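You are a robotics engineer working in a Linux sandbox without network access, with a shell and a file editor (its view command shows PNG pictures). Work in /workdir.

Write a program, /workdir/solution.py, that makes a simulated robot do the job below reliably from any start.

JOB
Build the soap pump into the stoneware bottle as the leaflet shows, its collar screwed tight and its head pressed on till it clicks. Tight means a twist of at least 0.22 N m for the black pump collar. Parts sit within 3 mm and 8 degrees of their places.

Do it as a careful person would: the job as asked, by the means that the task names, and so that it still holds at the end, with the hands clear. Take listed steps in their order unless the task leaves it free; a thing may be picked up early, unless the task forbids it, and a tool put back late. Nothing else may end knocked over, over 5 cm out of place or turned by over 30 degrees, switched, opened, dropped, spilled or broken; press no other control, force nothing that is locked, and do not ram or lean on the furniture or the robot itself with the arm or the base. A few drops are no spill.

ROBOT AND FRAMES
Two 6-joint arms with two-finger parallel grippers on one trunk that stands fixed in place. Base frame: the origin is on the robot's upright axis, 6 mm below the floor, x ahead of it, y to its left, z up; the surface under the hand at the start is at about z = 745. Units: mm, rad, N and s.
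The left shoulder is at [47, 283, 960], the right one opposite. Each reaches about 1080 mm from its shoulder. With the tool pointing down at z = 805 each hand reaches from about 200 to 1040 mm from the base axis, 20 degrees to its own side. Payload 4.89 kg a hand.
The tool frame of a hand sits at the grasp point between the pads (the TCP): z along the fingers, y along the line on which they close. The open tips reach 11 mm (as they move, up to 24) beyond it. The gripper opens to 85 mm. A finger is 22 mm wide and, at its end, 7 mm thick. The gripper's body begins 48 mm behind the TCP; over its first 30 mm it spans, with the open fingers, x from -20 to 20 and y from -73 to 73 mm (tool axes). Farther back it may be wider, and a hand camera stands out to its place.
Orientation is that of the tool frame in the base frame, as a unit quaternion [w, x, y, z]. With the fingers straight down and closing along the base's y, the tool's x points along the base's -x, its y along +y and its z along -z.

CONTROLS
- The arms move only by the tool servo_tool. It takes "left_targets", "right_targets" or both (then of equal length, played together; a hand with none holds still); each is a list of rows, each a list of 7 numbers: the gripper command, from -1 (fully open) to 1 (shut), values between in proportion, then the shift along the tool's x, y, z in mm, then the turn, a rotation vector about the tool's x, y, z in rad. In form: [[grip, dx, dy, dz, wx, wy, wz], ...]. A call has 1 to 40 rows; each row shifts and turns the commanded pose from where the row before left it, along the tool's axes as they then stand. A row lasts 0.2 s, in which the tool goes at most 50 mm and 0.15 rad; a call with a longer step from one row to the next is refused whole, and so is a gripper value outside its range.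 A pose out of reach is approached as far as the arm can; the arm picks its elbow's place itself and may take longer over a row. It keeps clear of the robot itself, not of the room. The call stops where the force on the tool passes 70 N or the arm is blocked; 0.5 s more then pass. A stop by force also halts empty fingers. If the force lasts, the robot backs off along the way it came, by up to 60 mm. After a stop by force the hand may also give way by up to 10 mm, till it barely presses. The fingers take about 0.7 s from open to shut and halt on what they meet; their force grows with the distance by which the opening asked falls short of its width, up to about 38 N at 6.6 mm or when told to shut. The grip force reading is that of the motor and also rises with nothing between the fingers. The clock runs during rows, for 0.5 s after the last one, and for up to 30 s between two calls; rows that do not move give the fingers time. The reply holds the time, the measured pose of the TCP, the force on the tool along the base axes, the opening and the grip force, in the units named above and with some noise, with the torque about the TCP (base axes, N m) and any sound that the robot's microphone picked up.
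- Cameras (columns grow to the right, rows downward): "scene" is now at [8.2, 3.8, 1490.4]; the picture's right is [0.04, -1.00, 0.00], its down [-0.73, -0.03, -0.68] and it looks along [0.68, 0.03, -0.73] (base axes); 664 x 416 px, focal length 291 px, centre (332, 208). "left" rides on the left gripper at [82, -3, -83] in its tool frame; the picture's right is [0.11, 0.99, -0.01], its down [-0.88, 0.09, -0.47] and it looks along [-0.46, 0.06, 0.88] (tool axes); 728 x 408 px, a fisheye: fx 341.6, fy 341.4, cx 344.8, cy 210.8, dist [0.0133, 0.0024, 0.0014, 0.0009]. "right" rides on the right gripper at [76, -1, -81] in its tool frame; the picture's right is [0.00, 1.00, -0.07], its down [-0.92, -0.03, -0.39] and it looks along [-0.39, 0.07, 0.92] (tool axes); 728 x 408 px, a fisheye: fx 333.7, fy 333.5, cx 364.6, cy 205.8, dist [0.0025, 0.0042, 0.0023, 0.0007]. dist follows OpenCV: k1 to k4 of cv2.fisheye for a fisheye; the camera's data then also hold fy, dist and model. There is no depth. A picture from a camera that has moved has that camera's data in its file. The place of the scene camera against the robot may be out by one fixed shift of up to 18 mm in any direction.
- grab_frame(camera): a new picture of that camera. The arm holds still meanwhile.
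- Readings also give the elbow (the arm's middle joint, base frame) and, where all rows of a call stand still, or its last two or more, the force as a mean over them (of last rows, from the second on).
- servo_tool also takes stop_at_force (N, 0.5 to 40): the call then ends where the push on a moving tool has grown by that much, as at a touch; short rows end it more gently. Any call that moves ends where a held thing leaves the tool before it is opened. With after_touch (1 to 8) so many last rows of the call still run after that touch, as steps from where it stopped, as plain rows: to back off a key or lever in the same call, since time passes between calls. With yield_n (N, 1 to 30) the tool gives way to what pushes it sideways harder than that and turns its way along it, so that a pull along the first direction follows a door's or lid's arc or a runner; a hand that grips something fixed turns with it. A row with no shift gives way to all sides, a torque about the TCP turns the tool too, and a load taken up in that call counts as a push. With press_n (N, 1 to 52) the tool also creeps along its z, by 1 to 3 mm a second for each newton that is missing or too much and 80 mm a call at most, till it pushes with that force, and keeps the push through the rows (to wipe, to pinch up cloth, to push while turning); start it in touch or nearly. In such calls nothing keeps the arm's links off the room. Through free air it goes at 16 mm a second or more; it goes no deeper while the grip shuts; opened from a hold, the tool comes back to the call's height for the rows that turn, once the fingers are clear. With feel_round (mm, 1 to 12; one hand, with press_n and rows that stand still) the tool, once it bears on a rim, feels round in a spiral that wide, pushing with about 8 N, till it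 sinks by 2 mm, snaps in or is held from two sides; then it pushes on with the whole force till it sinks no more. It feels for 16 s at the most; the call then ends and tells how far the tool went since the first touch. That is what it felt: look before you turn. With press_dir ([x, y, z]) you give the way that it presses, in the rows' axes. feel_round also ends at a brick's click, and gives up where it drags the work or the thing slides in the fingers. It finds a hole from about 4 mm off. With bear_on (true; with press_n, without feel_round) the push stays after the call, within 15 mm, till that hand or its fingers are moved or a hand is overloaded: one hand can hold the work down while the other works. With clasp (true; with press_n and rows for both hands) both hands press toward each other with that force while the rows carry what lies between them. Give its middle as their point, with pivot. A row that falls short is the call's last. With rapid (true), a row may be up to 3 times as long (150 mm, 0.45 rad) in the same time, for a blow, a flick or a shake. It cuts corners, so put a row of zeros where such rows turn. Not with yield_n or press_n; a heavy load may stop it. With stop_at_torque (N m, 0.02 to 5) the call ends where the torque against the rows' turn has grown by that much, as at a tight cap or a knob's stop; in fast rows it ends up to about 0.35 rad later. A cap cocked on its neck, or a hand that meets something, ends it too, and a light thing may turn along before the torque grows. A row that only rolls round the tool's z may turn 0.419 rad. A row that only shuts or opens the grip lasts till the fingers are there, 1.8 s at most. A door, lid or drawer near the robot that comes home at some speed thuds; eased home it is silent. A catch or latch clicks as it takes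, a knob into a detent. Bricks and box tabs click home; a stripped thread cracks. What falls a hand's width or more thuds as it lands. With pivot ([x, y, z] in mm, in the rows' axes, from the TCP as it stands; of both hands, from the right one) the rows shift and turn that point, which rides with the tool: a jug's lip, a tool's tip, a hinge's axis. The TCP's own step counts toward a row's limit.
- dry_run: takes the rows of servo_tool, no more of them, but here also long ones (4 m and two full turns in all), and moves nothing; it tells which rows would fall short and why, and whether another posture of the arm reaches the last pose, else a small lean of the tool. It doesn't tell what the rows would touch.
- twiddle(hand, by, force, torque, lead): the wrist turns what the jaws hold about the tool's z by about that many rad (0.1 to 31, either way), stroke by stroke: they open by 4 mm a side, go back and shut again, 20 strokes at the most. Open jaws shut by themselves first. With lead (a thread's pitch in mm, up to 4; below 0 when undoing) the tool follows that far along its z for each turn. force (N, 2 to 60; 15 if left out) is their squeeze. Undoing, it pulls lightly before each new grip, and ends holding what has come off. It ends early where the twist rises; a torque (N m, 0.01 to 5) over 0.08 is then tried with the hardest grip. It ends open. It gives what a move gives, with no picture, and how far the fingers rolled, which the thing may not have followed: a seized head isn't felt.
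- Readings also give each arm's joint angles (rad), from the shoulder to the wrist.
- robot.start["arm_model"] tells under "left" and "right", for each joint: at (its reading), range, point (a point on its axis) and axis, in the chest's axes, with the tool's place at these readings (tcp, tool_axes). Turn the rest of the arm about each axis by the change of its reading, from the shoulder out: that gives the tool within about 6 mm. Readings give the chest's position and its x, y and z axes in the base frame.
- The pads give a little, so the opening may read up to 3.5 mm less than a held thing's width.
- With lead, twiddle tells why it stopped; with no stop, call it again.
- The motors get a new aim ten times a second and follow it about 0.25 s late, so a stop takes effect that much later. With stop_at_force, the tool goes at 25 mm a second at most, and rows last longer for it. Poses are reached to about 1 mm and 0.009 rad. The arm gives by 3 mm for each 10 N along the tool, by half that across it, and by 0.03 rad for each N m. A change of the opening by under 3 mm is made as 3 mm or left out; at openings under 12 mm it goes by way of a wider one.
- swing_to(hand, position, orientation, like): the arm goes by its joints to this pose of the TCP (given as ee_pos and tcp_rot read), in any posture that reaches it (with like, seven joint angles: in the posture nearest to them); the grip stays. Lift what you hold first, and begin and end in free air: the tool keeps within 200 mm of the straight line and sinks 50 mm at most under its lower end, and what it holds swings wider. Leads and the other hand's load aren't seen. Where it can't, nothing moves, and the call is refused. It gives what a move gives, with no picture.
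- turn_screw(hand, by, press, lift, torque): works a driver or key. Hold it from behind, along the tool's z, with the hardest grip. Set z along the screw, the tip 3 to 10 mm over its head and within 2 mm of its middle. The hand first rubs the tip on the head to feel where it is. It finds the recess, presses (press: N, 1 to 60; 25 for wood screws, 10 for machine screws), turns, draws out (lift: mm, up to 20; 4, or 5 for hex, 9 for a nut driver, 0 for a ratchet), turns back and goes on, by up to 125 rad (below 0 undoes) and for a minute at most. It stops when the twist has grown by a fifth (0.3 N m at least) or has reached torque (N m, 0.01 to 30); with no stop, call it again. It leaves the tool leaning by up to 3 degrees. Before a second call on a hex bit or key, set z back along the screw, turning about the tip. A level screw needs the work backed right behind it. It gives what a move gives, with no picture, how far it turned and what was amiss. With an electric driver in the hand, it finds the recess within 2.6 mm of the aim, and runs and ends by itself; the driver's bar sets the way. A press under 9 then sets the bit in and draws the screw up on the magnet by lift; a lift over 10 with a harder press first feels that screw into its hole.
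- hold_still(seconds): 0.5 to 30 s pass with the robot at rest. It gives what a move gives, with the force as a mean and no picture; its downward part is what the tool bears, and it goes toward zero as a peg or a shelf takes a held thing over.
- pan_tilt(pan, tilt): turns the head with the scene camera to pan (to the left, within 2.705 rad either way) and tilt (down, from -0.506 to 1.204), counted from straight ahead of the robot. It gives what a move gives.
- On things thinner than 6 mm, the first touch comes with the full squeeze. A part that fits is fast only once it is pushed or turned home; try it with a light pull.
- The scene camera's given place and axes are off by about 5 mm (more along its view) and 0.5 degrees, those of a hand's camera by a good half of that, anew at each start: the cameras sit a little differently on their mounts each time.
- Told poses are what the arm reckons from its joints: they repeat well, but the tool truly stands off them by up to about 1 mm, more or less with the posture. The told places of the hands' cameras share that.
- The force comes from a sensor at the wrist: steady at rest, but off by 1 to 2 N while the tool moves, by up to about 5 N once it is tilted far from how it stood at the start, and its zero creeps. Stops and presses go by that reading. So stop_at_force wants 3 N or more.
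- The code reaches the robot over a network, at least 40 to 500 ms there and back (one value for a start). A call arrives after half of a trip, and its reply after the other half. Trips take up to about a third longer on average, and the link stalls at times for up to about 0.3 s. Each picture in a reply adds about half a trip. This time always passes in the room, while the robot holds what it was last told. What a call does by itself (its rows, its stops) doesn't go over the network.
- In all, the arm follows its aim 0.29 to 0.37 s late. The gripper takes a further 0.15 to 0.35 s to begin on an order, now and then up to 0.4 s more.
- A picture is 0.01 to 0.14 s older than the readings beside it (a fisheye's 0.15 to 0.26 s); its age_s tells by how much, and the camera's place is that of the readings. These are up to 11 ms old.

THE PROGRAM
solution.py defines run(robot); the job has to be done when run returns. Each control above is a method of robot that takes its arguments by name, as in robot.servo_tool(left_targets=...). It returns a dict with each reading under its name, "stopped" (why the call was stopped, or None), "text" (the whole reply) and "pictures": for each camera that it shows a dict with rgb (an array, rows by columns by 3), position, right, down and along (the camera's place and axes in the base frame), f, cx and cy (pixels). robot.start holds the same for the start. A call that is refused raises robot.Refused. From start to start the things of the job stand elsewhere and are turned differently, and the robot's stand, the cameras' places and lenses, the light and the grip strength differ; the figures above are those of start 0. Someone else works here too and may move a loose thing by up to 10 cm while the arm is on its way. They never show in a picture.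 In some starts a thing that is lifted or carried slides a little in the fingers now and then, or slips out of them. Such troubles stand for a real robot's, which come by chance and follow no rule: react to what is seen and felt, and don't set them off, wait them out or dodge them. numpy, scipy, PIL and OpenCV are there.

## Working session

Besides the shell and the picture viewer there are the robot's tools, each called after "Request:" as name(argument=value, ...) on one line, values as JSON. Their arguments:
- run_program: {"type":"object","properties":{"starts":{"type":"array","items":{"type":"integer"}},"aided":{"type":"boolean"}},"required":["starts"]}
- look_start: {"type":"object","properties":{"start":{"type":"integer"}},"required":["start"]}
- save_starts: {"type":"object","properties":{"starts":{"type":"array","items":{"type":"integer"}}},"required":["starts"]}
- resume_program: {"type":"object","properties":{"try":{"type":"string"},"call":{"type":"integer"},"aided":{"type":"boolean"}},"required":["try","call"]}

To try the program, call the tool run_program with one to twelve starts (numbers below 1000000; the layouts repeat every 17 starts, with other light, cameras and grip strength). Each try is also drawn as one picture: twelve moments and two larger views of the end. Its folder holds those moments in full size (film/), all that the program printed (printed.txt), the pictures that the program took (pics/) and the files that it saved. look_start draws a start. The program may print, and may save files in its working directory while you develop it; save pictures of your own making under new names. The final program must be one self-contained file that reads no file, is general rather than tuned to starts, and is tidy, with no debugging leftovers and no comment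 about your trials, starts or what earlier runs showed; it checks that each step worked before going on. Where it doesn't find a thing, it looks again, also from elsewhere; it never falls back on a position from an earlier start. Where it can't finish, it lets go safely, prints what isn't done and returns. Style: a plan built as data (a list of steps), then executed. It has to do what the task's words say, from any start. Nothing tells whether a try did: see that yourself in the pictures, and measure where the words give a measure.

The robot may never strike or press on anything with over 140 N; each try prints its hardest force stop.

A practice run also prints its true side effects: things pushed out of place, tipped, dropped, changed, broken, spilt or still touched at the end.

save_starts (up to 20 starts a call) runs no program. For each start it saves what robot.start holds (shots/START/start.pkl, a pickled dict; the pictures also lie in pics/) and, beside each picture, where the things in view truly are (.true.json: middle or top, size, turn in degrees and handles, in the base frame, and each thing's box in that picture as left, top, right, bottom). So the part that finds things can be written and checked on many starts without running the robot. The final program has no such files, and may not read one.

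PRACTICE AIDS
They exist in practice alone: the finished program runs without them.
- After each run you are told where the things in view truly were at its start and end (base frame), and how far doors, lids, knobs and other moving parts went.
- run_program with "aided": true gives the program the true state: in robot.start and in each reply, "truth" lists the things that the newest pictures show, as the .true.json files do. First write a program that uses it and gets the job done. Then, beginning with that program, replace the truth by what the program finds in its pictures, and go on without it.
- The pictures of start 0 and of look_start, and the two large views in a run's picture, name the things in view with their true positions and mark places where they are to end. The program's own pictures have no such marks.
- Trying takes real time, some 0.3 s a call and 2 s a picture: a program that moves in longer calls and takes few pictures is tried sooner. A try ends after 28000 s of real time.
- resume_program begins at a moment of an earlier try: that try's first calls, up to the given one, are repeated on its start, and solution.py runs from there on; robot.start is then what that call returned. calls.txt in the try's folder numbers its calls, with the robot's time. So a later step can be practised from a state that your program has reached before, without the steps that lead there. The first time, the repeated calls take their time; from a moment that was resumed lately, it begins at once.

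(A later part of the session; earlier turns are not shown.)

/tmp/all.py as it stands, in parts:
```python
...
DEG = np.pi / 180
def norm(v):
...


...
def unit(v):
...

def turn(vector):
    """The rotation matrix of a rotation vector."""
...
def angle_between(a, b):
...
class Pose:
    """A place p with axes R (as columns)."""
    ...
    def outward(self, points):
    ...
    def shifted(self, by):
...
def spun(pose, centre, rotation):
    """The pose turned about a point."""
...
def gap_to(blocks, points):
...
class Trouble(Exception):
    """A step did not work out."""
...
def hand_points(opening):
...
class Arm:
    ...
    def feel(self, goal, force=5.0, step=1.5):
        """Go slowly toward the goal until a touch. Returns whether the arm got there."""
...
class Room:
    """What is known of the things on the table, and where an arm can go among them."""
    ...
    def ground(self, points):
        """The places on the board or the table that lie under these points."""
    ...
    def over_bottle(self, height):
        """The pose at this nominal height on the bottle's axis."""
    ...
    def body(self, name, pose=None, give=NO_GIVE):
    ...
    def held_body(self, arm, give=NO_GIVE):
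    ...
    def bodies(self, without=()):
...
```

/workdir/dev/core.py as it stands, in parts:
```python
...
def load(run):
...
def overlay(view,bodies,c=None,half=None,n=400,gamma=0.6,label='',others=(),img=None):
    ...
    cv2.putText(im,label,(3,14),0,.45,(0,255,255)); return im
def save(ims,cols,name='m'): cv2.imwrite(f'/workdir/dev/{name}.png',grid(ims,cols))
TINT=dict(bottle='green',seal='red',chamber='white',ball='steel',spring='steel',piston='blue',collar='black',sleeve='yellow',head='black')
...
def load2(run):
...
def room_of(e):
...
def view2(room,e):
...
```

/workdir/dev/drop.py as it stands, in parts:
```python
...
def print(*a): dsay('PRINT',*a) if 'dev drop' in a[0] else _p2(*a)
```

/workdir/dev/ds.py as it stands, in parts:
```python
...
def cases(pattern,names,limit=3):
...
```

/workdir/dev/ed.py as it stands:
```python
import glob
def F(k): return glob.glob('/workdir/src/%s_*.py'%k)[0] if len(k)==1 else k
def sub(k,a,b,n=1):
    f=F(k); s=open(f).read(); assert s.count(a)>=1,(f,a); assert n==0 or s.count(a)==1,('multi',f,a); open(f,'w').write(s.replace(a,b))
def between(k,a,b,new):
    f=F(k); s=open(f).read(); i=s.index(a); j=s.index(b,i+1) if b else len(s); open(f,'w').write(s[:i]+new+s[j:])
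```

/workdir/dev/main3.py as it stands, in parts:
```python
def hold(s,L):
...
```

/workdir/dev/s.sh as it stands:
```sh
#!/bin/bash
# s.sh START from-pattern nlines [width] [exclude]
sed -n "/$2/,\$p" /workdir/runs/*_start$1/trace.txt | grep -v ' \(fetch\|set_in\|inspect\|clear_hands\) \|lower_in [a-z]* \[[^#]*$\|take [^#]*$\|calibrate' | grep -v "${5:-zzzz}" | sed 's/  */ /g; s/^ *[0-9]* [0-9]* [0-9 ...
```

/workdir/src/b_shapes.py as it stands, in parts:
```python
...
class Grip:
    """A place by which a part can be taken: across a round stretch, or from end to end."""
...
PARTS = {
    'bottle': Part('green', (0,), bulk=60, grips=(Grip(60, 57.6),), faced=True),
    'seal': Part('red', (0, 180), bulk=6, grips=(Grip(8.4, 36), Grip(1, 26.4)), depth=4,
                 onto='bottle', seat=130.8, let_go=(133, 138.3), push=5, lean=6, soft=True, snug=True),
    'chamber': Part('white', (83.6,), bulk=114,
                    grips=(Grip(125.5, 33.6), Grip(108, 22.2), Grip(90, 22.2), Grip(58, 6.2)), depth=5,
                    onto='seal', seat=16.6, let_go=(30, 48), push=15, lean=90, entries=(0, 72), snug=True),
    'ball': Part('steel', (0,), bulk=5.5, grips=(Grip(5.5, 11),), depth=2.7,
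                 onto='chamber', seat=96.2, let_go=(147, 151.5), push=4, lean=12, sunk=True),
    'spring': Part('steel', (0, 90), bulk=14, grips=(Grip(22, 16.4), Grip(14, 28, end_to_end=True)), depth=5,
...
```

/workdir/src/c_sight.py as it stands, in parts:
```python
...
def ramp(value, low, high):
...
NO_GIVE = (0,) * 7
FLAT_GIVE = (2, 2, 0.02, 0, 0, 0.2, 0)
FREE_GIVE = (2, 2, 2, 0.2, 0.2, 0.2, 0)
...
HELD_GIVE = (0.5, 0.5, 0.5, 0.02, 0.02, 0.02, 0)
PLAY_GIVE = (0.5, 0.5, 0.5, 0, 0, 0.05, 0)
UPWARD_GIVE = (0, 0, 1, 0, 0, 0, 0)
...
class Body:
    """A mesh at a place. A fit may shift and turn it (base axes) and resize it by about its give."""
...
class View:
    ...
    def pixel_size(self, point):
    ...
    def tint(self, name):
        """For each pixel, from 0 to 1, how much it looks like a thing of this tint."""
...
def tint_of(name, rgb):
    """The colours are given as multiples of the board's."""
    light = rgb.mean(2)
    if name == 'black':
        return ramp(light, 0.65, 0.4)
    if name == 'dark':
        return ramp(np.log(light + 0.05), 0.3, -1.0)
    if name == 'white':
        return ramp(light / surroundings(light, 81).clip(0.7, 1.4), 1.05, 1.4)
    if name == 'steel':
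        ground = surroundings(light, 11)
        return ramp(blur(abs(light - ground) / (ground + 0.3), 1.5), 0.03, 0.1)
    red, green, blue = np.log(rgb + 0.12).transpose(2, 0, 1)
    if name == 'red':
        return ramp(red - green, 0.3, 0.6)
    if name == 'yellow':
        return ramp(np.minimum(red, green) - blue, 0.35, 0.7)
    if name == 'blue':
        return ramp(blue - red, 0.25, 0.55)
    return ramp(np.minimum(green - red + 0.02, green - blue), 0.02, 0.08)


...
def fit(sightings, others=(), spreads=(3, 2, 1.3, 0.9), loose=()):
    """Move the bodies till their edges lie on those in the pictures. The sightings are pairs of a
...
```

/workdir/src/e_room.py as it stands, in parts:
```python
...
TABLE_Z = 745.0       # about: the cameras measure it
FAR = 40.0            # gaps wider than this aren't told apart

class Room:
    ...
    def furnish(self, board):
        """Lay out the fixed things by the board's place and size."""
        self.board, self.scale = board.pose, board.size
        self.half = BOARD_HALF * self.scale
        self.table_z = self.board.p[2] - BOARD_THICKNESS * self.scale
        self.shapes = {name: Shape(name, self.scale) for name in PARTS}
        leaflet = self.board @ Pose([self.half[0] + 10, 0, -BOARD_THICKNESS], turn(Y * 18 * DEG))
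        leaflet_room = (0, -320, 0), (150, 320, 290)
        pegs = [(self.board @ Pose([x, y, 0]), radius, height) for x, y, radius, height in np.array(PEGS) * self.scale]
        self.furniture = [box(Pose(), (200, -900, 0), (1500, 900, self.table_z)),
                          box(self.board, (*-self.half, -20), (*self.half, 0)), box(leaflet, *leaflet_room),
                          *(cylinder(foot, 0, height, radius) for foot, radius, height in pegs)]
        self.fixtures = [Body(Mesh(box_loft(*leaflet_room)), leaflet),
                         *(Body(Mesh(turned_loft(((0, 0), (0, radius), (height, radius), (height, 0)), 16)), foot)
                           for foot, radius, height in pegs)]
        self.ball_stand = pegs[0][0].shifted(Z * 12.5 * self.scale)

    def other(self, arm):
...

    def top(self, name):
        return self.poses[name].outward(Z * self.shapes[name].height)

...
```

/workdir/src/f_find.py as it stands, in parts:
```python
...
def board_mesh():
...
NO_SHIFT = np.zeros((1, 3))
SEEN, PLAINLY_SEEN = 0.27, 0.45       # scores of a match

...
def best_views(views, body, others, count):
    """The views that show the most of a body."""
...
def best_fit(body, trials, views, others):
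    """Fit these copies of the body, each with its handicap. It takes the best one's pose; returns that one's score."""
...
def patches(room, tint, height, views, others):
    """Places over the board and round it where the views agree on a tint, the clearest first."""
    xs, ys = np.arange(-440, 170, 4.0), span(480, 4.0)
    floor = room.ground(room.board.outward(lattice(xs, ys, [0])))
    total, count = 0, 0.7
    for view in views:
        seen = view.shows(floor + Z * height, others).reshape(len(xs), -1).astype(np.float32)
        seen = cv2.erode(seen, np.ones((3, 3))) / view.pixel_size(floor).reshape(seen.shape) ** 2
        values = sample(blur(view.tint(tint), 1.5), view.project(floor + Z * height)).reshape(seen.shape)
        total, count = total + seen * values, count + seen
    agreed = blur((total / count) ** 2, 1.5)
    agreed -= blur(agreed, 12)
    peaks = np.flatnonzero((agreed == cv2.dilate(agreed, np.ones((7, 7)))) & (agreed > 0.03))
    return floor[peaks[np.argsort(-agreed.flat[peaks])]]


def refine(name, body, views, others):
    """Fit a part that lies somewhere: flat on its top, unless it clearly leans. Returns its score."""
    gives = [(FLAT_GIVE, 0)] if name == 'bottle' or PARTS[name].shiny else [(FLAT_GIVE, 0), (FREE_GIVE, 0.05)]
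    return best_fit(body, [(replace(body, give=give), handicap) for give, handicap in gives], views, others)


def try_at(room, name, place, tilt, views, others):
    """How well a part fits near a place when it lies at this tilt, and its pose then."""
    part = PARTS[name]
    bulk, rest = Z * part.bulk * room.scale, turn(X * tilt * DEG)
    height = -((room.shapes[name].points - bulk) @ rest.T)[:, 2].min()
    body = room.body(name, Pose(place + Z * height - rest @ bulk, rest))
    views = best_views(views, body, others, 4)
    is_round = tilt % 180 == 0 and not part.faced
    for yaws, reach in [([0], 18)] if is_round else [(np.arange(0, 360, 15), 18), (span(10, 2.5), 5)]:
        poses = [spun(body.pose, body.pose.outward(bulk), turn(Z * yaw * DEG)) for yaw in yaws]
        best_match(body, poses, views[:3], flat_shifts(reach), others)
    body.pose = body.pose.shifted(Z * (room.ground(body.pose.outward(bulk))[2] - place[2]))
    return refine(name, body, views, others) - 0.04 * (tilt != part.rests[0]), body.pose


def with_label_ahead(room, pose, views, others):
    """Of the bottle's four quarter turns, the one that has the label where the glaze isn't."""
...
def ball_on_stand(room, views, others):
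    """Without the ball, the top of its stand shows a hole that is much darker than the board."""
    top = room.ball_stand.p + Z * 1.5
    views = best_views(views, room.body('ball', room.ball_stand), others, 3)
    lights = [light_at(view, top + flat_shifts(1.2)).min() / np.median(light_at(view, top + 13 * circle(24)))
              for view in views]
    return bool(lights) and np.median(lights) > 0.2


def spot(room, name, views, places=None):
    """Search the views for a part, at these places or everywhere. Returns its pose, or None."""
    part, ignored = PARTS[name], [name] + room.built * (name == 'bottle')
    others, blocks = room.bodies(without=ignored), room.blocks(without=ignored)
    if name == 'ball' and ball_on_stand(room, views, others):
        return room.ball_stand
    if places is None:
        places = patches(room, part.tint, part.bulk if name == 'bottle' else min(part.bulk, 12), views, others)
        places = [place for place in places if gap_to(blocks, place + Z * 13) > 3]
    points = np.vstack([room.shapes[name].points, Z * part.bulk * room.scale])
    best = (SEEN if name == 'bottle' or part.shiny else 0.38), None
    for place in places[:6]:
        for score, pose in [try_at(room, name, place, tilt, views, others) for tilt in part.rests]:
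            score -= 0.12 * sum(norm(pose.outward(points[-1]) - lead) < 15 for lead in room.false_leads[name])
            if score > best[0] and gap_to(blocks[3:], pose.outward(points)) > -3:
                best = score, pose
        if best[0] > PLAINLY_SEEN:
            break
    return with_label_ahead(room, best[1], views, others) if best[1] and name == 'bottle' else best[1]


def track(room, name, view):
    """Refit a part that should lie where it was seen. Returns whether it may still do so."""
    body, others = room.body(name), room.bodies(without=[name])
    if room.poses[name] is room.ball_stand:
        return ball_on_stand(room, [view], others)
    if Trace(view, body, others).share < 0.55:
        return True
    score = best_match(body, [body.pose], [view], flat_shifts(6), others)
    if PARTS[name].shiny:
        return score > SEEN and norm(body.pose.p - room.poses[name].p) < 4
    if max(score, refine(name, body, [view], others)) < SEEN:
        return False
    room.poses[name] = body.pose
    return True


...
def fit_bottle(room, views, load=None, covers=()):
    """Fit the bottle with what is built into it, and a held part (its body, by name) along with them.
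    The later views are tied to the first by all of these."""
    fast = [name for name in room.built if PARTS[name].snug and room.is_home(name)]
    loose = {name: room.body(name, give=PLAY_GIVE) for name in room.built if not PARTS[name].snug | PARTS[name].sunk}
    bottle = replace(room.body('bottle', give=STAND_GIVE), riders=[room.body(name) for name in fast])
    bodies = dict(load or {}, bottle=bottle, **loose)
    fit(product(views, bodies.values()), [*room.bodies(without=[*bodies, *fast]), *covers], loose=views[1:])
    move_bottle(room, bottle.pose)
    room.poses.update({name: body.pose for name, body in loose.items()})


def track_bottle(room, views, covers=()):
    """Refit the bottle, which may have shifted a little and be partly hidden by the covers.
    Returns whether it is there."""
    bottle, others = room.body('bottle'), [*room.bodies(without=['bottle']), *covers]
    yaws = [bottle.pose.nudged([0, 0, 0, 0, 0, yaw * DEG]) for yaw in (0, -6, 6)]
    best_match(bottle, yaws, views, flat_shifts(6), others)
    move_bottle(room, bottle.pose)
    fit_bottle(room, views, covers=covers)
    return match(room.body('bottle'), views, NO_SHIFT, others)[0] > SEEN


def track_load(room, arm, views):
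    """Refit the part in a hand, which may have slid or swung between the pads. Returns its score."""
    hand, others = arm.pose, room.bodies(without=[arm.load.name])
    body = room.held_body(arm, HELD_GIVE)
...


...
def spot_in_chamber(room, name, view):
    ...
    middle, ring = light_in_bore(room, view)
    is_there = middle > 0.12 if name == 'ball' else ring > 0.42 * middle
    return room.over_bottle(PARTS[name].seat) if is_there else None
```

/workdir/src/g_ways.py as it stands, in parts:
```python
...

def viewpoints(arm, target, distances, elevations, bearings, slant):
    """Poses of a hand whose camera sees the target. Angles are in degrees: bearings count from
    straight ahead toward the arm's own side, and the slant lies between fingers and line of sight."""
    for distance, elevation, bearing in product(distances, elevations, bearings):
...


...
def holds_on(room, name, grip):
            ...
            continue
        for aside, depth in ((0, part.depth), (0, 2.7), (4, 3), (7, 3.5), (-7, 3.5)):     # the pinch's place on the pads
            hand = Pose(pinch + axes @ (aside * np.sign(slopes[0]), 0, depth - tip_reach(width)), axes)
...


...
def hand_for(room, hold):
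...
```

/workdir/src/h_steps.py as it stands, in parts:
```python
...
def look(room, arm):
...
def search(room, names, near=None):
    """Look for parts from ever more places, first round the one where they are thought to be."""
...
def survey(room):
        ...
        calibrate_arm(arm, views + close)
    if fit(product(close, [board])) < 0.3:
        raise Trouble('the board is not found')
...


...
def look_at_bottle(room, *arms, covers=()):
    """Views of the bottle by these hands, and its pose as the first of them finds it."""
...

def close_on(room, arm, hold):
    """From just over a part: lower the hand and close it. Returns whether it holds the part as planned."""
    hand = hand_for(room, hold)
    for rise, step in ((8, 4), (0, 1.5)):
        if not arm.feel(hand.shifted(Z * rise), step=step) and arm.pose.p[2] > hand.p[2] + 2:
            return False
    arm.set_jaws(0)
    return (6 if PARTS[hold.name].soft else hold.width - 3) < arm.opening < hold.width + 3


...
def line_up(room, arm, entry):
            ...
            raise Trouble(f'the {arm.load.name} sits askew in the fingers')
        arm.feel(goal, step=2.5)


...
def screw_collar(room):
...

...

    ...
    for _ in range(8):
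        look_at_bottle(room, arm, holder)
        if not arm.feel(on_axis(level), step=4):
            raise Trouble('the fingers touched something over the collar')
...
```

```bash
cd /workdir/dev && cat > /tmp/e.py <<'EOF'
import sys; sys.path.insert(0,'/workdir/dev')
from ed import *
# tints
sub('c',"""    if name == 'black':
        return ramp(light, 0.65, 0.4)
""","""    if name == 'black':         # black plastic looks warmer than a shadow does
        warmth = np.log((rgb[..., 0] + 0.03) / (rgb[..., 1] + 0.03)).clip(-0.3, 0.25)
        return ramp(np.log(light + 0.03) - 2 * warmth, -0.65, -1.35)
""")
# parts
sub('b',"""Grip(1, 26.4)), depth=4,
                 onto='bottle', seat=130.8, let_go=(133, 138.3),""","""Grip(1, 26.4)), depth=5,
                 onto='bottle', seat=130.8, let_go=(133, 143),""")
sub('b',"""depth=2.7,
                 onto='chamber', seat=96.2, let_go=(147, 151.5),""","""depth=3.4,
                 onto='chamber', seat=96.2, let_go=(146, 153),""")
sub('g',"((0, part.depth), (0, 2.7), (4, 3), (7, 3.5), (-7, 3.5)):     # the pinch's place on the pads","((0, part.depth), *PAD_PLACES):")
sub('g',"""

def viewpoints""","""PAD_PLACES = ((0, 4), (0, 2.7), (4, 3), (7, 3.5), (-7, 3.5))      # for a pinch: off the pads' middle, behind their tips


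def viewpoints""")
# room
sub('e',"""        self.ball_stand = pegs[0][0].shifted(Z * 12.5 * self.scale)
""","""        self.leaflet = self.furniture[2]
        self.ball_stand = pegs[0][0].shifted(Z * 12.5 * self.scale)
""")
# finding
between('f',"def refine(","def try_at",'''def refine(name, body, views, others):
    """Fit a part that lies somewhere: flat on its top, unless the views show that it leans. Returns its score."""
    may_lean = len(views) > 1 and name != 'bottle' and not PARTS[name].shiny
    gives = [(FLAT_GIVE, 0)] + [(FREE_GIVE, 0.05)] * may_lean
    return best_fit(body, [(replace(body, give=give), handicap) for give, handicap in gives], views, others)


''')
sub('f',"""    body.pose = body.pose.shifted(Z * (room.ground(body.pose.outward(bulk))[2] - place[2]))
""","""    body.pose = body.pose.shifted(Z * (room.ground(body.pose.outward(bulk)) - room.ground(place))[2])
""")
sub('f',"""    peaks = np.flatnonzero((agreed == cv2.dilate(agreed, np.ones((7, 7)))) & (agreed > 0.03))
""","""    agreed.flat[floor[:, 0] < NEAREST] = 0
    peaks = np.flatnonzero((agreed == cv2.dilate(agreed, np.ones((7, 7)))) & (agreed > 0.03))
""")
sub('e',"FAR = 40.0 ","NEAREST = 290.0       # parts aren't looked for nearer to the robot than this\nFAR = 40.0 ")
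between('f',"def spot(room, name","def track(",'''def spot(room, name, views, places=None):
    """Search the views for a part, at these places or everywhere. Returns its pose, or None."""
    part, ignored = PARTS[name], [name] + room.built * (name == 'bottle')
    others, blocks = room.bodies(without=ignored), room.blocks(without=ignored)
    if name == 'ball' and ball_on_stand(room, views, others):
        return room.ball_stand
    if places is None:
        places = patches(room, part.tint, part.bulk if name == 'bottle' else min(part.bulk, 12), views, others)
        places = [place for place in places if gap_to(blocks, place + Z * 13) > 3][:6]
    if name == 'ball':
        places = [room.ball_stand.p + Z, *places]         # it can sit on the stand's rim
    points = np.vstack([room.shapes[name].points, Z * part.bulk * room.scale])
    solids = [block for block in blocks if block is not room.leaflet]
    best = SEEN, None
    for place in places:
        for score, pose in [try_at(room, name, place, tilt, views, others) for tilt in part.rests]:
            score -= 0.12 * sum(norm(pose.outward(points[-1]) - lead) < 15 for lead in room.false_leads[name])
            if score > best[0] and gap_to(solids, pose.outward(points)) > -3:
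                best = score, pose
        if best[0] > PLAINLY_SEEN:
            break
    return with_label_ahead(room, best[1], views, others) if best[1] and name == 'bottle' else best[1]


''')
sub('f',"""    views = best_views(views, room.body('ball', room.ball_stand), others, 3)
""","""    views = [view for view in views if view.pixel_size(top) < 1.4 and unit(view.pose.p - top)[2] > 0.65]
    views = best_views(views, room.body('ball', room.ball_stand), others, 3)
""")
sub('f',"""    loose = {name: room.body(name, give=PLAY_GIVE) for name in room.built if not PARTS[name].snug | PARTS[name].sunk}
""","""    loose = {name: room.body(name, room.centred(room.poses[name]), SWAY_GIVE)
             for name in room.built if not (PARTS[name].snug or PARTS[name].sunk)}
""")
sub('f',"room.poses.update({name: body.pose for name, body in loose.items()})","room.poses.update({name: room.centred(body.pose, play=2) for name, body in loose.items()})")
sub('c',"PLAY_GIVE =","SWAY_GIVE = (0.5, 0.5, 0, 0, 0, 0.05, 0)\nPLAY_GIVE =")
sub('e','''    def top(self, name):''','''    def centred(self, pose, play=0.0):
        """The pose, shifted to within this play of the bottle's axis."""
        off = (pose.p - self.poses['bottle'].p) * (1, 1, 0)
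        return pose.shifted(unit(off) * min(norm(off), play) - off)

    def top(self, name):''')
sub('f',"""    is_there = middle > 0.12 if name == 'ball' else ring > 0.42 * middle
    return room.over_bottle(PARTS[name].seat) if is_there else None
""","""    ball_is_bare = ring < 0.42 * middle
    return room.over_bottle(PARTS[name].seat) if ball_is_bare == (name == 'ball') else None
""")
EOF
python /tmp/e.py; cat > t31.py <<'EOF'
from ds import *
import core
R={}
_t=core.try_at
def spy(room,name,place,tilt,views,others):
    s,p=_t(room,name,place,tilt,views,others); L.append((s,p)); return s,p
core.try_at=spy; core.PLAINLY_SEEN=9
for tag,n,room,vs,t in cases(sys.argv[1],sys.argv[2].split(','),3):
    L=[]; p=spot(room,n,vs); pts=np.vstack([room.shapes[n].points,Z*PARTS[n].bulk]); sol=[b for b in room.blocks([n]) if b is not room.leaflet]
    def ok(p): return norm(room.body(n,p).middle-t['centre'])<4.5 and (n=='ball' or min(abs(angle_between(p.z,s*Z)/DEG-t['tilt']) for s in ((1,-1) if n in('spring','sleeve') else (1,)))<10)
    L=[(s,q) for s,q in L if gap_to(sol,q.outward(pts))>-3]
    near=lambda q:norm(room.body(n,q).middle-t['centre'])<25
    a=max([s for s,q in L if ok(q)]+[0]); b=max([s for s,q in L if not ok(q) and near(q)]+[0]); c=max([s for s,q in L if not near(q)]+[0])
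    R.setdefault(n,[]).append((a,b,c))
    if p is None or not ok(p): print(' ',tag,n,t['tilt'],'true %.2f wrong pose %.2f elsewhere %.2f'%(a,b,c),len(vs))
for n,v in R.items(): v=np.array(v); print(n,len(v),'true',np.percentile(v[:,0],[0,10,25,50]),'wrong',np.percentile(v[:,1],[50,90,100]),'else',np.percentile(v[:,2],[50,75,90,100]))
EOF
(timeout 575 python t31.py '028_*' head,collar,ball > /tmp/a.txt & timeout 575 python t31.py '028_*' seal,chamber,spring,piston,sleeve > /tmp/b.txt; wait); cat /tmp/a.txt /tmp/b.txt
```

```text
  115:78 ball 53 true 0.00 wrong pose 0.00 elsewhere 0.00 8
  116:52 ball 124 true 0.00 wrong pose 0.00 elsewhere 0.33 4
  116:56 ball 124 true 0.00 wrong pose 0.00 elsewhere 0.44 4
  117:147 ball 1 true 0.00 wrong pose 0.00 elsewhere 0.00 4
  117:151 ball 1 true 0.00 wrong pose 0.00 elsewhere 0.00 4
  123:62 ball 169 true 0.00 wrong pose 0.00 elsewhere 0.00 4
  123:149 collar 66 true 0.00 wrong pose 0.26 elsewhere 0.16 4
  123:157 collar 66 true 0.00 wrong pose 0.29 elsewhere 0.07 8
collar 27 true [0.   0.55 0.59 0.62] wrong [0.   0.24 0.29] else [0.16 0.19 0.26 0.44]
head 19 true [0.34 0.41 0.47 0.6 ] wrong [0.31 0.5  0.58] else [0.17 0.24 0.26 0.31]
ball 21 true [0. 0. 0. 0.] wrong [0.   0.   0.31] else [0.   0.   0.33 0.44]
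  115:13 seal 4 true 0.00 wrong pose 0.68 elsewhere 0.00 4
  115:17 seal 4 true 0.00 wrong pose 0.64 elsewhere 0.00 4
  121:13 seal 0 true 0.00 wrong pose 0.00 elsewhere 0.65 4
  121:17 seal 0 true 0.00 wrong pose 0.00 elsewhere 0.58 4
seal 32 true [0.   0.06 0.65 0.73] wrong [0.52 0.57 0.68] else [0.   0.   0.12 0.65]
chamber 22 true [0.53 0.59 0.61 0.64] wrong [0.   0.   0.22] else [0.2  0.22 0.24 0.32]
sleeve 23 true [0.5  0.59 0.62 0.64] wrong [0.49 0.54 0.61] else [0.   0.   0.   0.29]
spring 23 true [0.33 0.4  0.41 0.44] wrong [0.15 0.21 0.25] else [0.24 0.3  0.39 0.42]
piston 25 true [0.55 0.56 0.6  0.62] wrong [0. 0. 0.] else [0.2  0.25 0.27 0.29]
```

```bash
cd /workdir && dev/s.sh 115 'dev drop seal' 14 130 'install\|search\|track_bottle\|STOP'; dev/s.sh 121 'dev drop seal' 4 130 'install\|search\|track_bottle\|STOP'; dev/s.sh 118 'screw_collar' 9 130 'install\|try_at'; cd dev; python - <<'EOF'
from core import *
ims=[]
for run,I,n in (('115',(14,16),'seal'),('121',(14,16),'seal')):
    log=load2('028_start'+run); room=room_of(log[18])
    for k in I: ims.append(overlay(view2(room,log[k]),[room.body(n)],None,35,300,.6,run))
log=load2('028_start118'); i=int(re.search(r'#(\d+) -> False',[l for l in open('../runs/028_start118/trace.txt') if 'track_bottle' in l and 'False' in l][0])[1])
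room=room_of(log[i])
for k in (i-1,i):
    v=view2(room,log[k]); ims+= [overlay(v,[room.body('bottle')],None,90,300,.6,'118',others=room.bodies(['bottle']),img=g) for g in (None,v.tint('green'))]
save(ims,4)
EOF
```

```text
!! dev drop seal
try_at seal [510.4 126.2 744.1] 0 #13 -> (0.65 P[519.4 122.3 744.1] tilt 0.0 az -19) m0.70 
try_at seal [510.4 126.2 744.1] 180 #13 -> (0.68 P[520.8 122.6 753.2] tilt 0.0 az 0) m0.73 
spot seal None #13 -> P[520.8 122.6 753.2] tilt 0.0 az 0 m0.73 | err [-16.2 -12.4 0.7] tilt 180/4
try_at seal [520.8 122.6 744.1] 0 #17 -> (0.50 P[520.9 122.6 736.3] tilt 2.1 az -5) m0.55 
try_at seal [520.8 122.6 744.1] 180 #17 -> (0.64 P[520.3 122.4 753.2] tilt 0.0 az -8) m0.68 
spot seal ([520.8 122.6 744.1]) #17 -> P[520.3 122.4 753.2] tilt 0.0 az -8 m0.68 | err [-16.7 -12.6 0.6] tilt 180/4
track seal #18 -> True m0.69 | err [-15.7 -12.9 0.6] tilt 180/4
take left seal w25 lean 128 pad [-7.0 -0.0 -3.5] #18 -> None m0.69 opening 13.6
put_down left
!! the seal has slipped out of the fingers
try_at seal [487.5 112.4 744.1] 0 #22 -> (0.72 P[491.4 101.9 744.1] tilt 0.0 az 5) m0.74 
try_at seal [487.5 112.4 744.1] 180 #22 -> (0.66 P[491.5 101.9 753.2] tilt 0.0 az 3) m0.71 
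spot seal None #22 -> P[491.4 101.9 744.1] tilt 0.0 az 5 m0.71 | err [-45.6 -33.1 0.7] tilt 0/4
!! dev drop seal
try_at seal [448.7 -125.5 746.2] 0 #13 -> (0.60 P[460.0 -120.6 738.6] tilt 6.2 az 11) m0.65 
try_at seal [448.7 -125.5 746.2] 180 #13 -> (0.65 P[459.2 -120.0 755.9] tilt 0.0 az -3) m0.69 
spot seal None #13 -> P[459.2 -120.0 755.9] tilt 0.0 az -3 m0.69 | err [0.2 75.0 -2.0 ] tilt 180/0
screw_collar 
steady_bottle 
track_bottle () #86 -> True m0.41 [786.2 -31.2 752.2] 176.2 | err [3.1 -1.2 -1.4] tilt 0/0 yaw 0.2
track_bottle () #88 -> True m0.28 [783.9 -29.2 752.4] 176.7 | err [-0.2 0.8 -1.1] tilt 0/0 yaw 0.7
screw_stroke left 0.02 #88 -> False m0.28 [784.4 -28.9 909.0 ] [-0.2 2.1 4.7] 0.02 roll 2.6
track_bottle () #90 -> True m0.30 [783.9 -28.8 752.6] 176.7 | err [-0.2 0.2 -1.0 ] tilt 0/0 yaw 0.7
screw_stroke left 0.01 #90 -> False m0.30 [783.7 -28.6 906.6] [0.1 0.1 6.4] 0.04 roll 2.6
track_bottle () #92 -> False m0.27 [784.1 -28.9 752.7] 176.8 | err [-0.0 0.1 -0.9] tilt 0/0 yaw 0.8
!! the bottle is not where it was
```

View /workdir/dev/m.png

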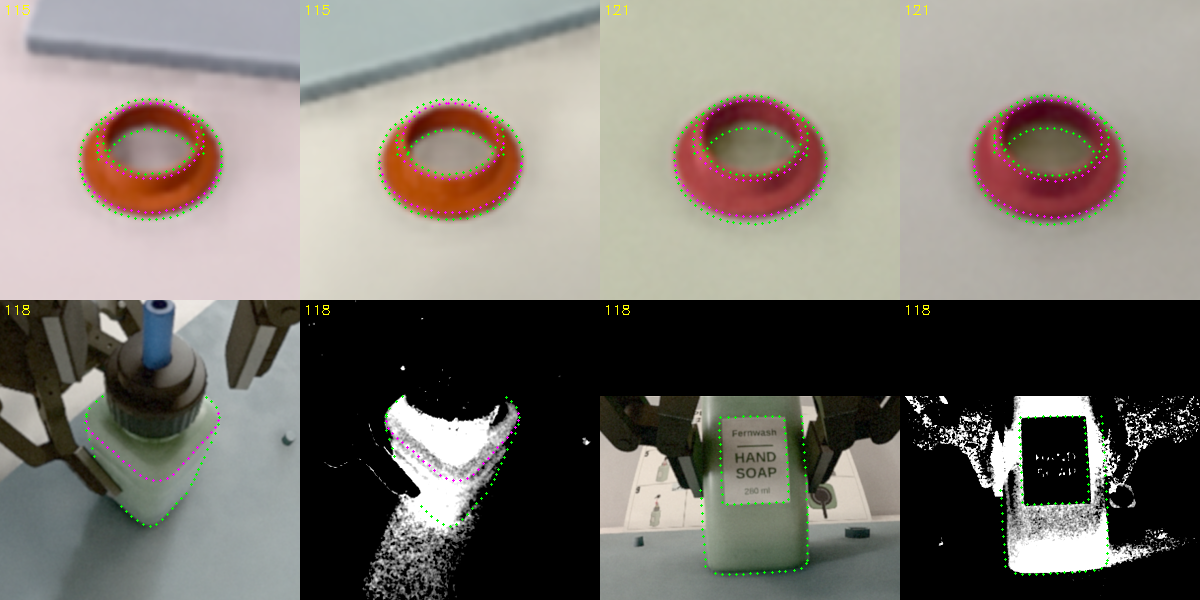

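```bash
cd /workdir/dev && cat > /tmp/e.py <<'EOF'
import sys; sys.path.insert(0,'/workdir/dev')
from ed import *
sub('f',"""    if name == 'ball' and ball_on_stand(room, views, others):
        return room.ball_stand
""","""
    def doubt(place):
        return 0.12 * sum(norm(place - lead) < 15 for lead in room.false_leads[name])

    if name == 'ball' and not doubt(room.ball_stand.p) and ball_on_stand(room, views, others):
        return room.ball_stand
""")
sub('f',"score -= 0.12 * sum(norm(pose.outward(points[-1]) - lead) < 15 for lead in room.false_leads[name])","score -= doubt(pose.outward(points[-1]))")
sub('f',"views, NO_SHIFT, others)[0] > SEEN","views, NO_SHIFT, others)[0] > FAINTLY_SEEN")
sub('f',"SEEN, PLAINLY_SEEN = 0.27, 0.45 ","FAINTLY_SEEN, SEEN, PLAINLY_SEEN = 0.24, 0.27, 0.45 ")
sub('h',"        look_at_bottle(room, arm, holder)\n","        fit_bottle(room, [look(room, arm), look(room, holder)])\n")
sub('h',"if fit(product(close, [board])) < 0.3:","if fit(product(close, [board]), spreads=(14, 9, 6, 4, 3, 2, 1.3, 0.9)) < 0.5:")
sub('h','''        arm.feel(goal, step=2.5)
''','''        if not arm.feel(goal, step=2.5):
            raise Trouble(f'the {arm.load.name} touched something short of its opening')
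''')
sub('h','''def close_on(room, arm, hold):
    """From just over a part: lower the hand and close it. Returns whether it holds the part as planned."""
    hand = hand_for(room, hold)
    for rise, step in ((8, 4), (0, 1.5)):
        if not arm.feel(hand.shifted(Z * rise), step=step) and arm.pose.p[2] > hand.p[2] + 2:
            return False
''','''def sound_ground(room, arm):
    """Touch the top below with the open fingers. Returns how much higher than thought it is."""
    start = arm.pose
    fingers = start.outward(hand_points(arm.opening))
    gap = (fingers - room.ground(fingers))[:, 2].min()
    arm.feel(start.shifted(-Z * (gap + 6)), force=4)
    return arm.pose.p[2] - start.p[2] + gap


def close_on(room, arm, hold):
    """From just over a part: lower the hand and close it. Returns whether it holds the part as planned."""
    if not arm.feel(hand_for(room, hold).shifted(Z * 8), step=4):
        return False
    if room.shapes[hold.name].height < 12 and angle_between(arm.pose.z, -Z) < 8 * DEG:
        error = sound_ground(room, arm)
        if abs(error) > 4.5:
            return False
        room.poses[hold.name] = room.poses[hold.name].shifted(Z * error)
    hand = hand_for(room, hold)
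    if not arm.feel(hand) and arm.pose.p[2] > hand.p[2] + 2:
        return False
''')
EOF
python /tmp/e.py; cat > t32.py <<'EOF'
# first look at each held part, as logged and with a made-up slide; error of the foot against the truth, relative to the bottle
from core import *
import core
names=sys.argv[1].split(','); variant=sys.argv[2]; R={}; rng=np.random.default_rng(0)
exec(sys.argv[3] if sys.argv[3:] else '')
if variant=='none':
    hb=Room.held_body
    Room.held_body=lambda s,a,give=NO_GIVE: replace(hb(s,a,give),tint=None)
for run in sorted(glob.glob('../runs/02[78]_*')):
    log=None; fresh=False; cnt={}
    for l in open(run+'/trace.txt'):
        if ' take ' in l: fresh=True
        if 'track_load' in l and fresh:
            fresh=False; log=log or load2(run.split('/')[-1]); i=int(re.search(r'#(\d+)',l)[1]); n=list(log[i]['loads'].values())[0][0]
            cnt[n]=cnt.get(n,0)+1
            if n not in names or cnt[n]>2 or n not in log[i]['seen']+log[i-1]['seen']: continue
            for slide in (0,1):
                room=room_of(log[i]); vs=[view2(room,log[k]) for k in (i-1,i)]; arm=[a for a in room.arms if a.load][0]; h=arm.load
                if slide: h.pose=spun(h.pose,h.pose.outward(h.pinch),turn(Y*rng.uniform(-7,7)*DEG)).shifted(rng.uniform(-4,4,3)*(1,0,1))
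                track_bottle(room,vs); sc=track_load(room,arm,vs); T=log[i]['T']
                e=(room.held_body(arm).middle-T[n]['centre'])-(room.body('bottle').middle-T['bottle']['centre'])
                R.setdefault((n,slide),[]).append((norm(e[:2]),abs(e[2]),sc))
                if norm(e[:2])>2.5 or abs(e[2])>3.5: print('  ',run[-3:],i,n,slide,e,'%.2f'%sc)
for k,v in R.items(): v=np.array(v); print(variant,k,len(v),'xy',np.percentile(v[:,0],[50,90]),'z',np.percentile(v[:,1],[50,90]),'score',np.percentile(v[:,2],[0,10,50]))
EOF
(timeout 575 python t32.py chamber tint > /tmp/a.txt & timeout 575 python t32.py chamber none > /tmp/b.txt; wait); cat /tmp/a.txt /tmp/b.txt;  cat > t33.py <<'EOF'
from core import *
for run in sorted(glob.glob('../runs/028_*')):
    log=load2(run.split('/')[-1]); room=room_of(log[9]); vs=[view2(room,log[k]) for k in range(3,9)]; p,R,k=log[3]['board']; z=log[9]['T']['bottle']['foot_top_z'][0]
    b=Body(board_mesh(),Pose(p,R),(20,20,20,0,0,.05,.05),size=k); s=fit(product(vs,[b]),spreads=(14,9,6,4,3,2,1.3,.9)); print('%s %.0f %.1f %.1f s%.2f |'%(run[-3:],p[2]-z,room.board.p[2]-z,b.pose.p[2]-z,s),end=' ')
EOF
python t33.py
```

```text
   106 24 chamber 1 [ 3.39 -7.7   0.01] 0.31
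   117 54 chamber 0 [ 4.69 -8.78 -2.17] 0.27
   117 131 chamber 0 [ 1.82 -1.87 -0.36] 0.45
   117 131 chamber 1 [ 1.99 -2.19 -1.  ] 0.51
   120 81 chamber 0 [ 2.04 -4.1  -0.96] 0.36
   120 81 chamber 1 [ 4.05 -9.42 -1.6 ] 0.30
tint ('chamber', 0) 22 xy [0.67 2.55] z [0.39 0.88] score [0.26 0.28 0.37]
tint ('chamber', 1) 22 xy [0.71 2.89] z [0.4  0.97] score [0.23 0.27 0.34]
none ('chamber', 0) 22 xy [0.72 1.47] z [0.34 0.77] score [0.58 0.6  0.69]
none ('chamber', 1) 22 xy [0.71 1.46] z [0.31 0.77] score [0.56 0.59 0.66]
112 -1 -1.0 -1.0 s0.67 | 113 1 -0.5 -0.5 s0.79 | 114 3 -0.2 -0.2 s0.66 | 115 -1 1.5 1.5 s0.71 | 116 2 -0.0 -0.0 s0.67 | 117 -1 0.3 0.3 s0.74 | 118 -10 -1.4 -1.3 s0.72 | 119 27 -1.1 -1.1 s0.75 | 120 17 -1.1 -1.1 s0.64 | 121 38 -1.9 -1.9 s0.71 | 122 36 21.9 -1.9 s0.69 | 123 16 -0.7 -0.7 s0.73 | 
```

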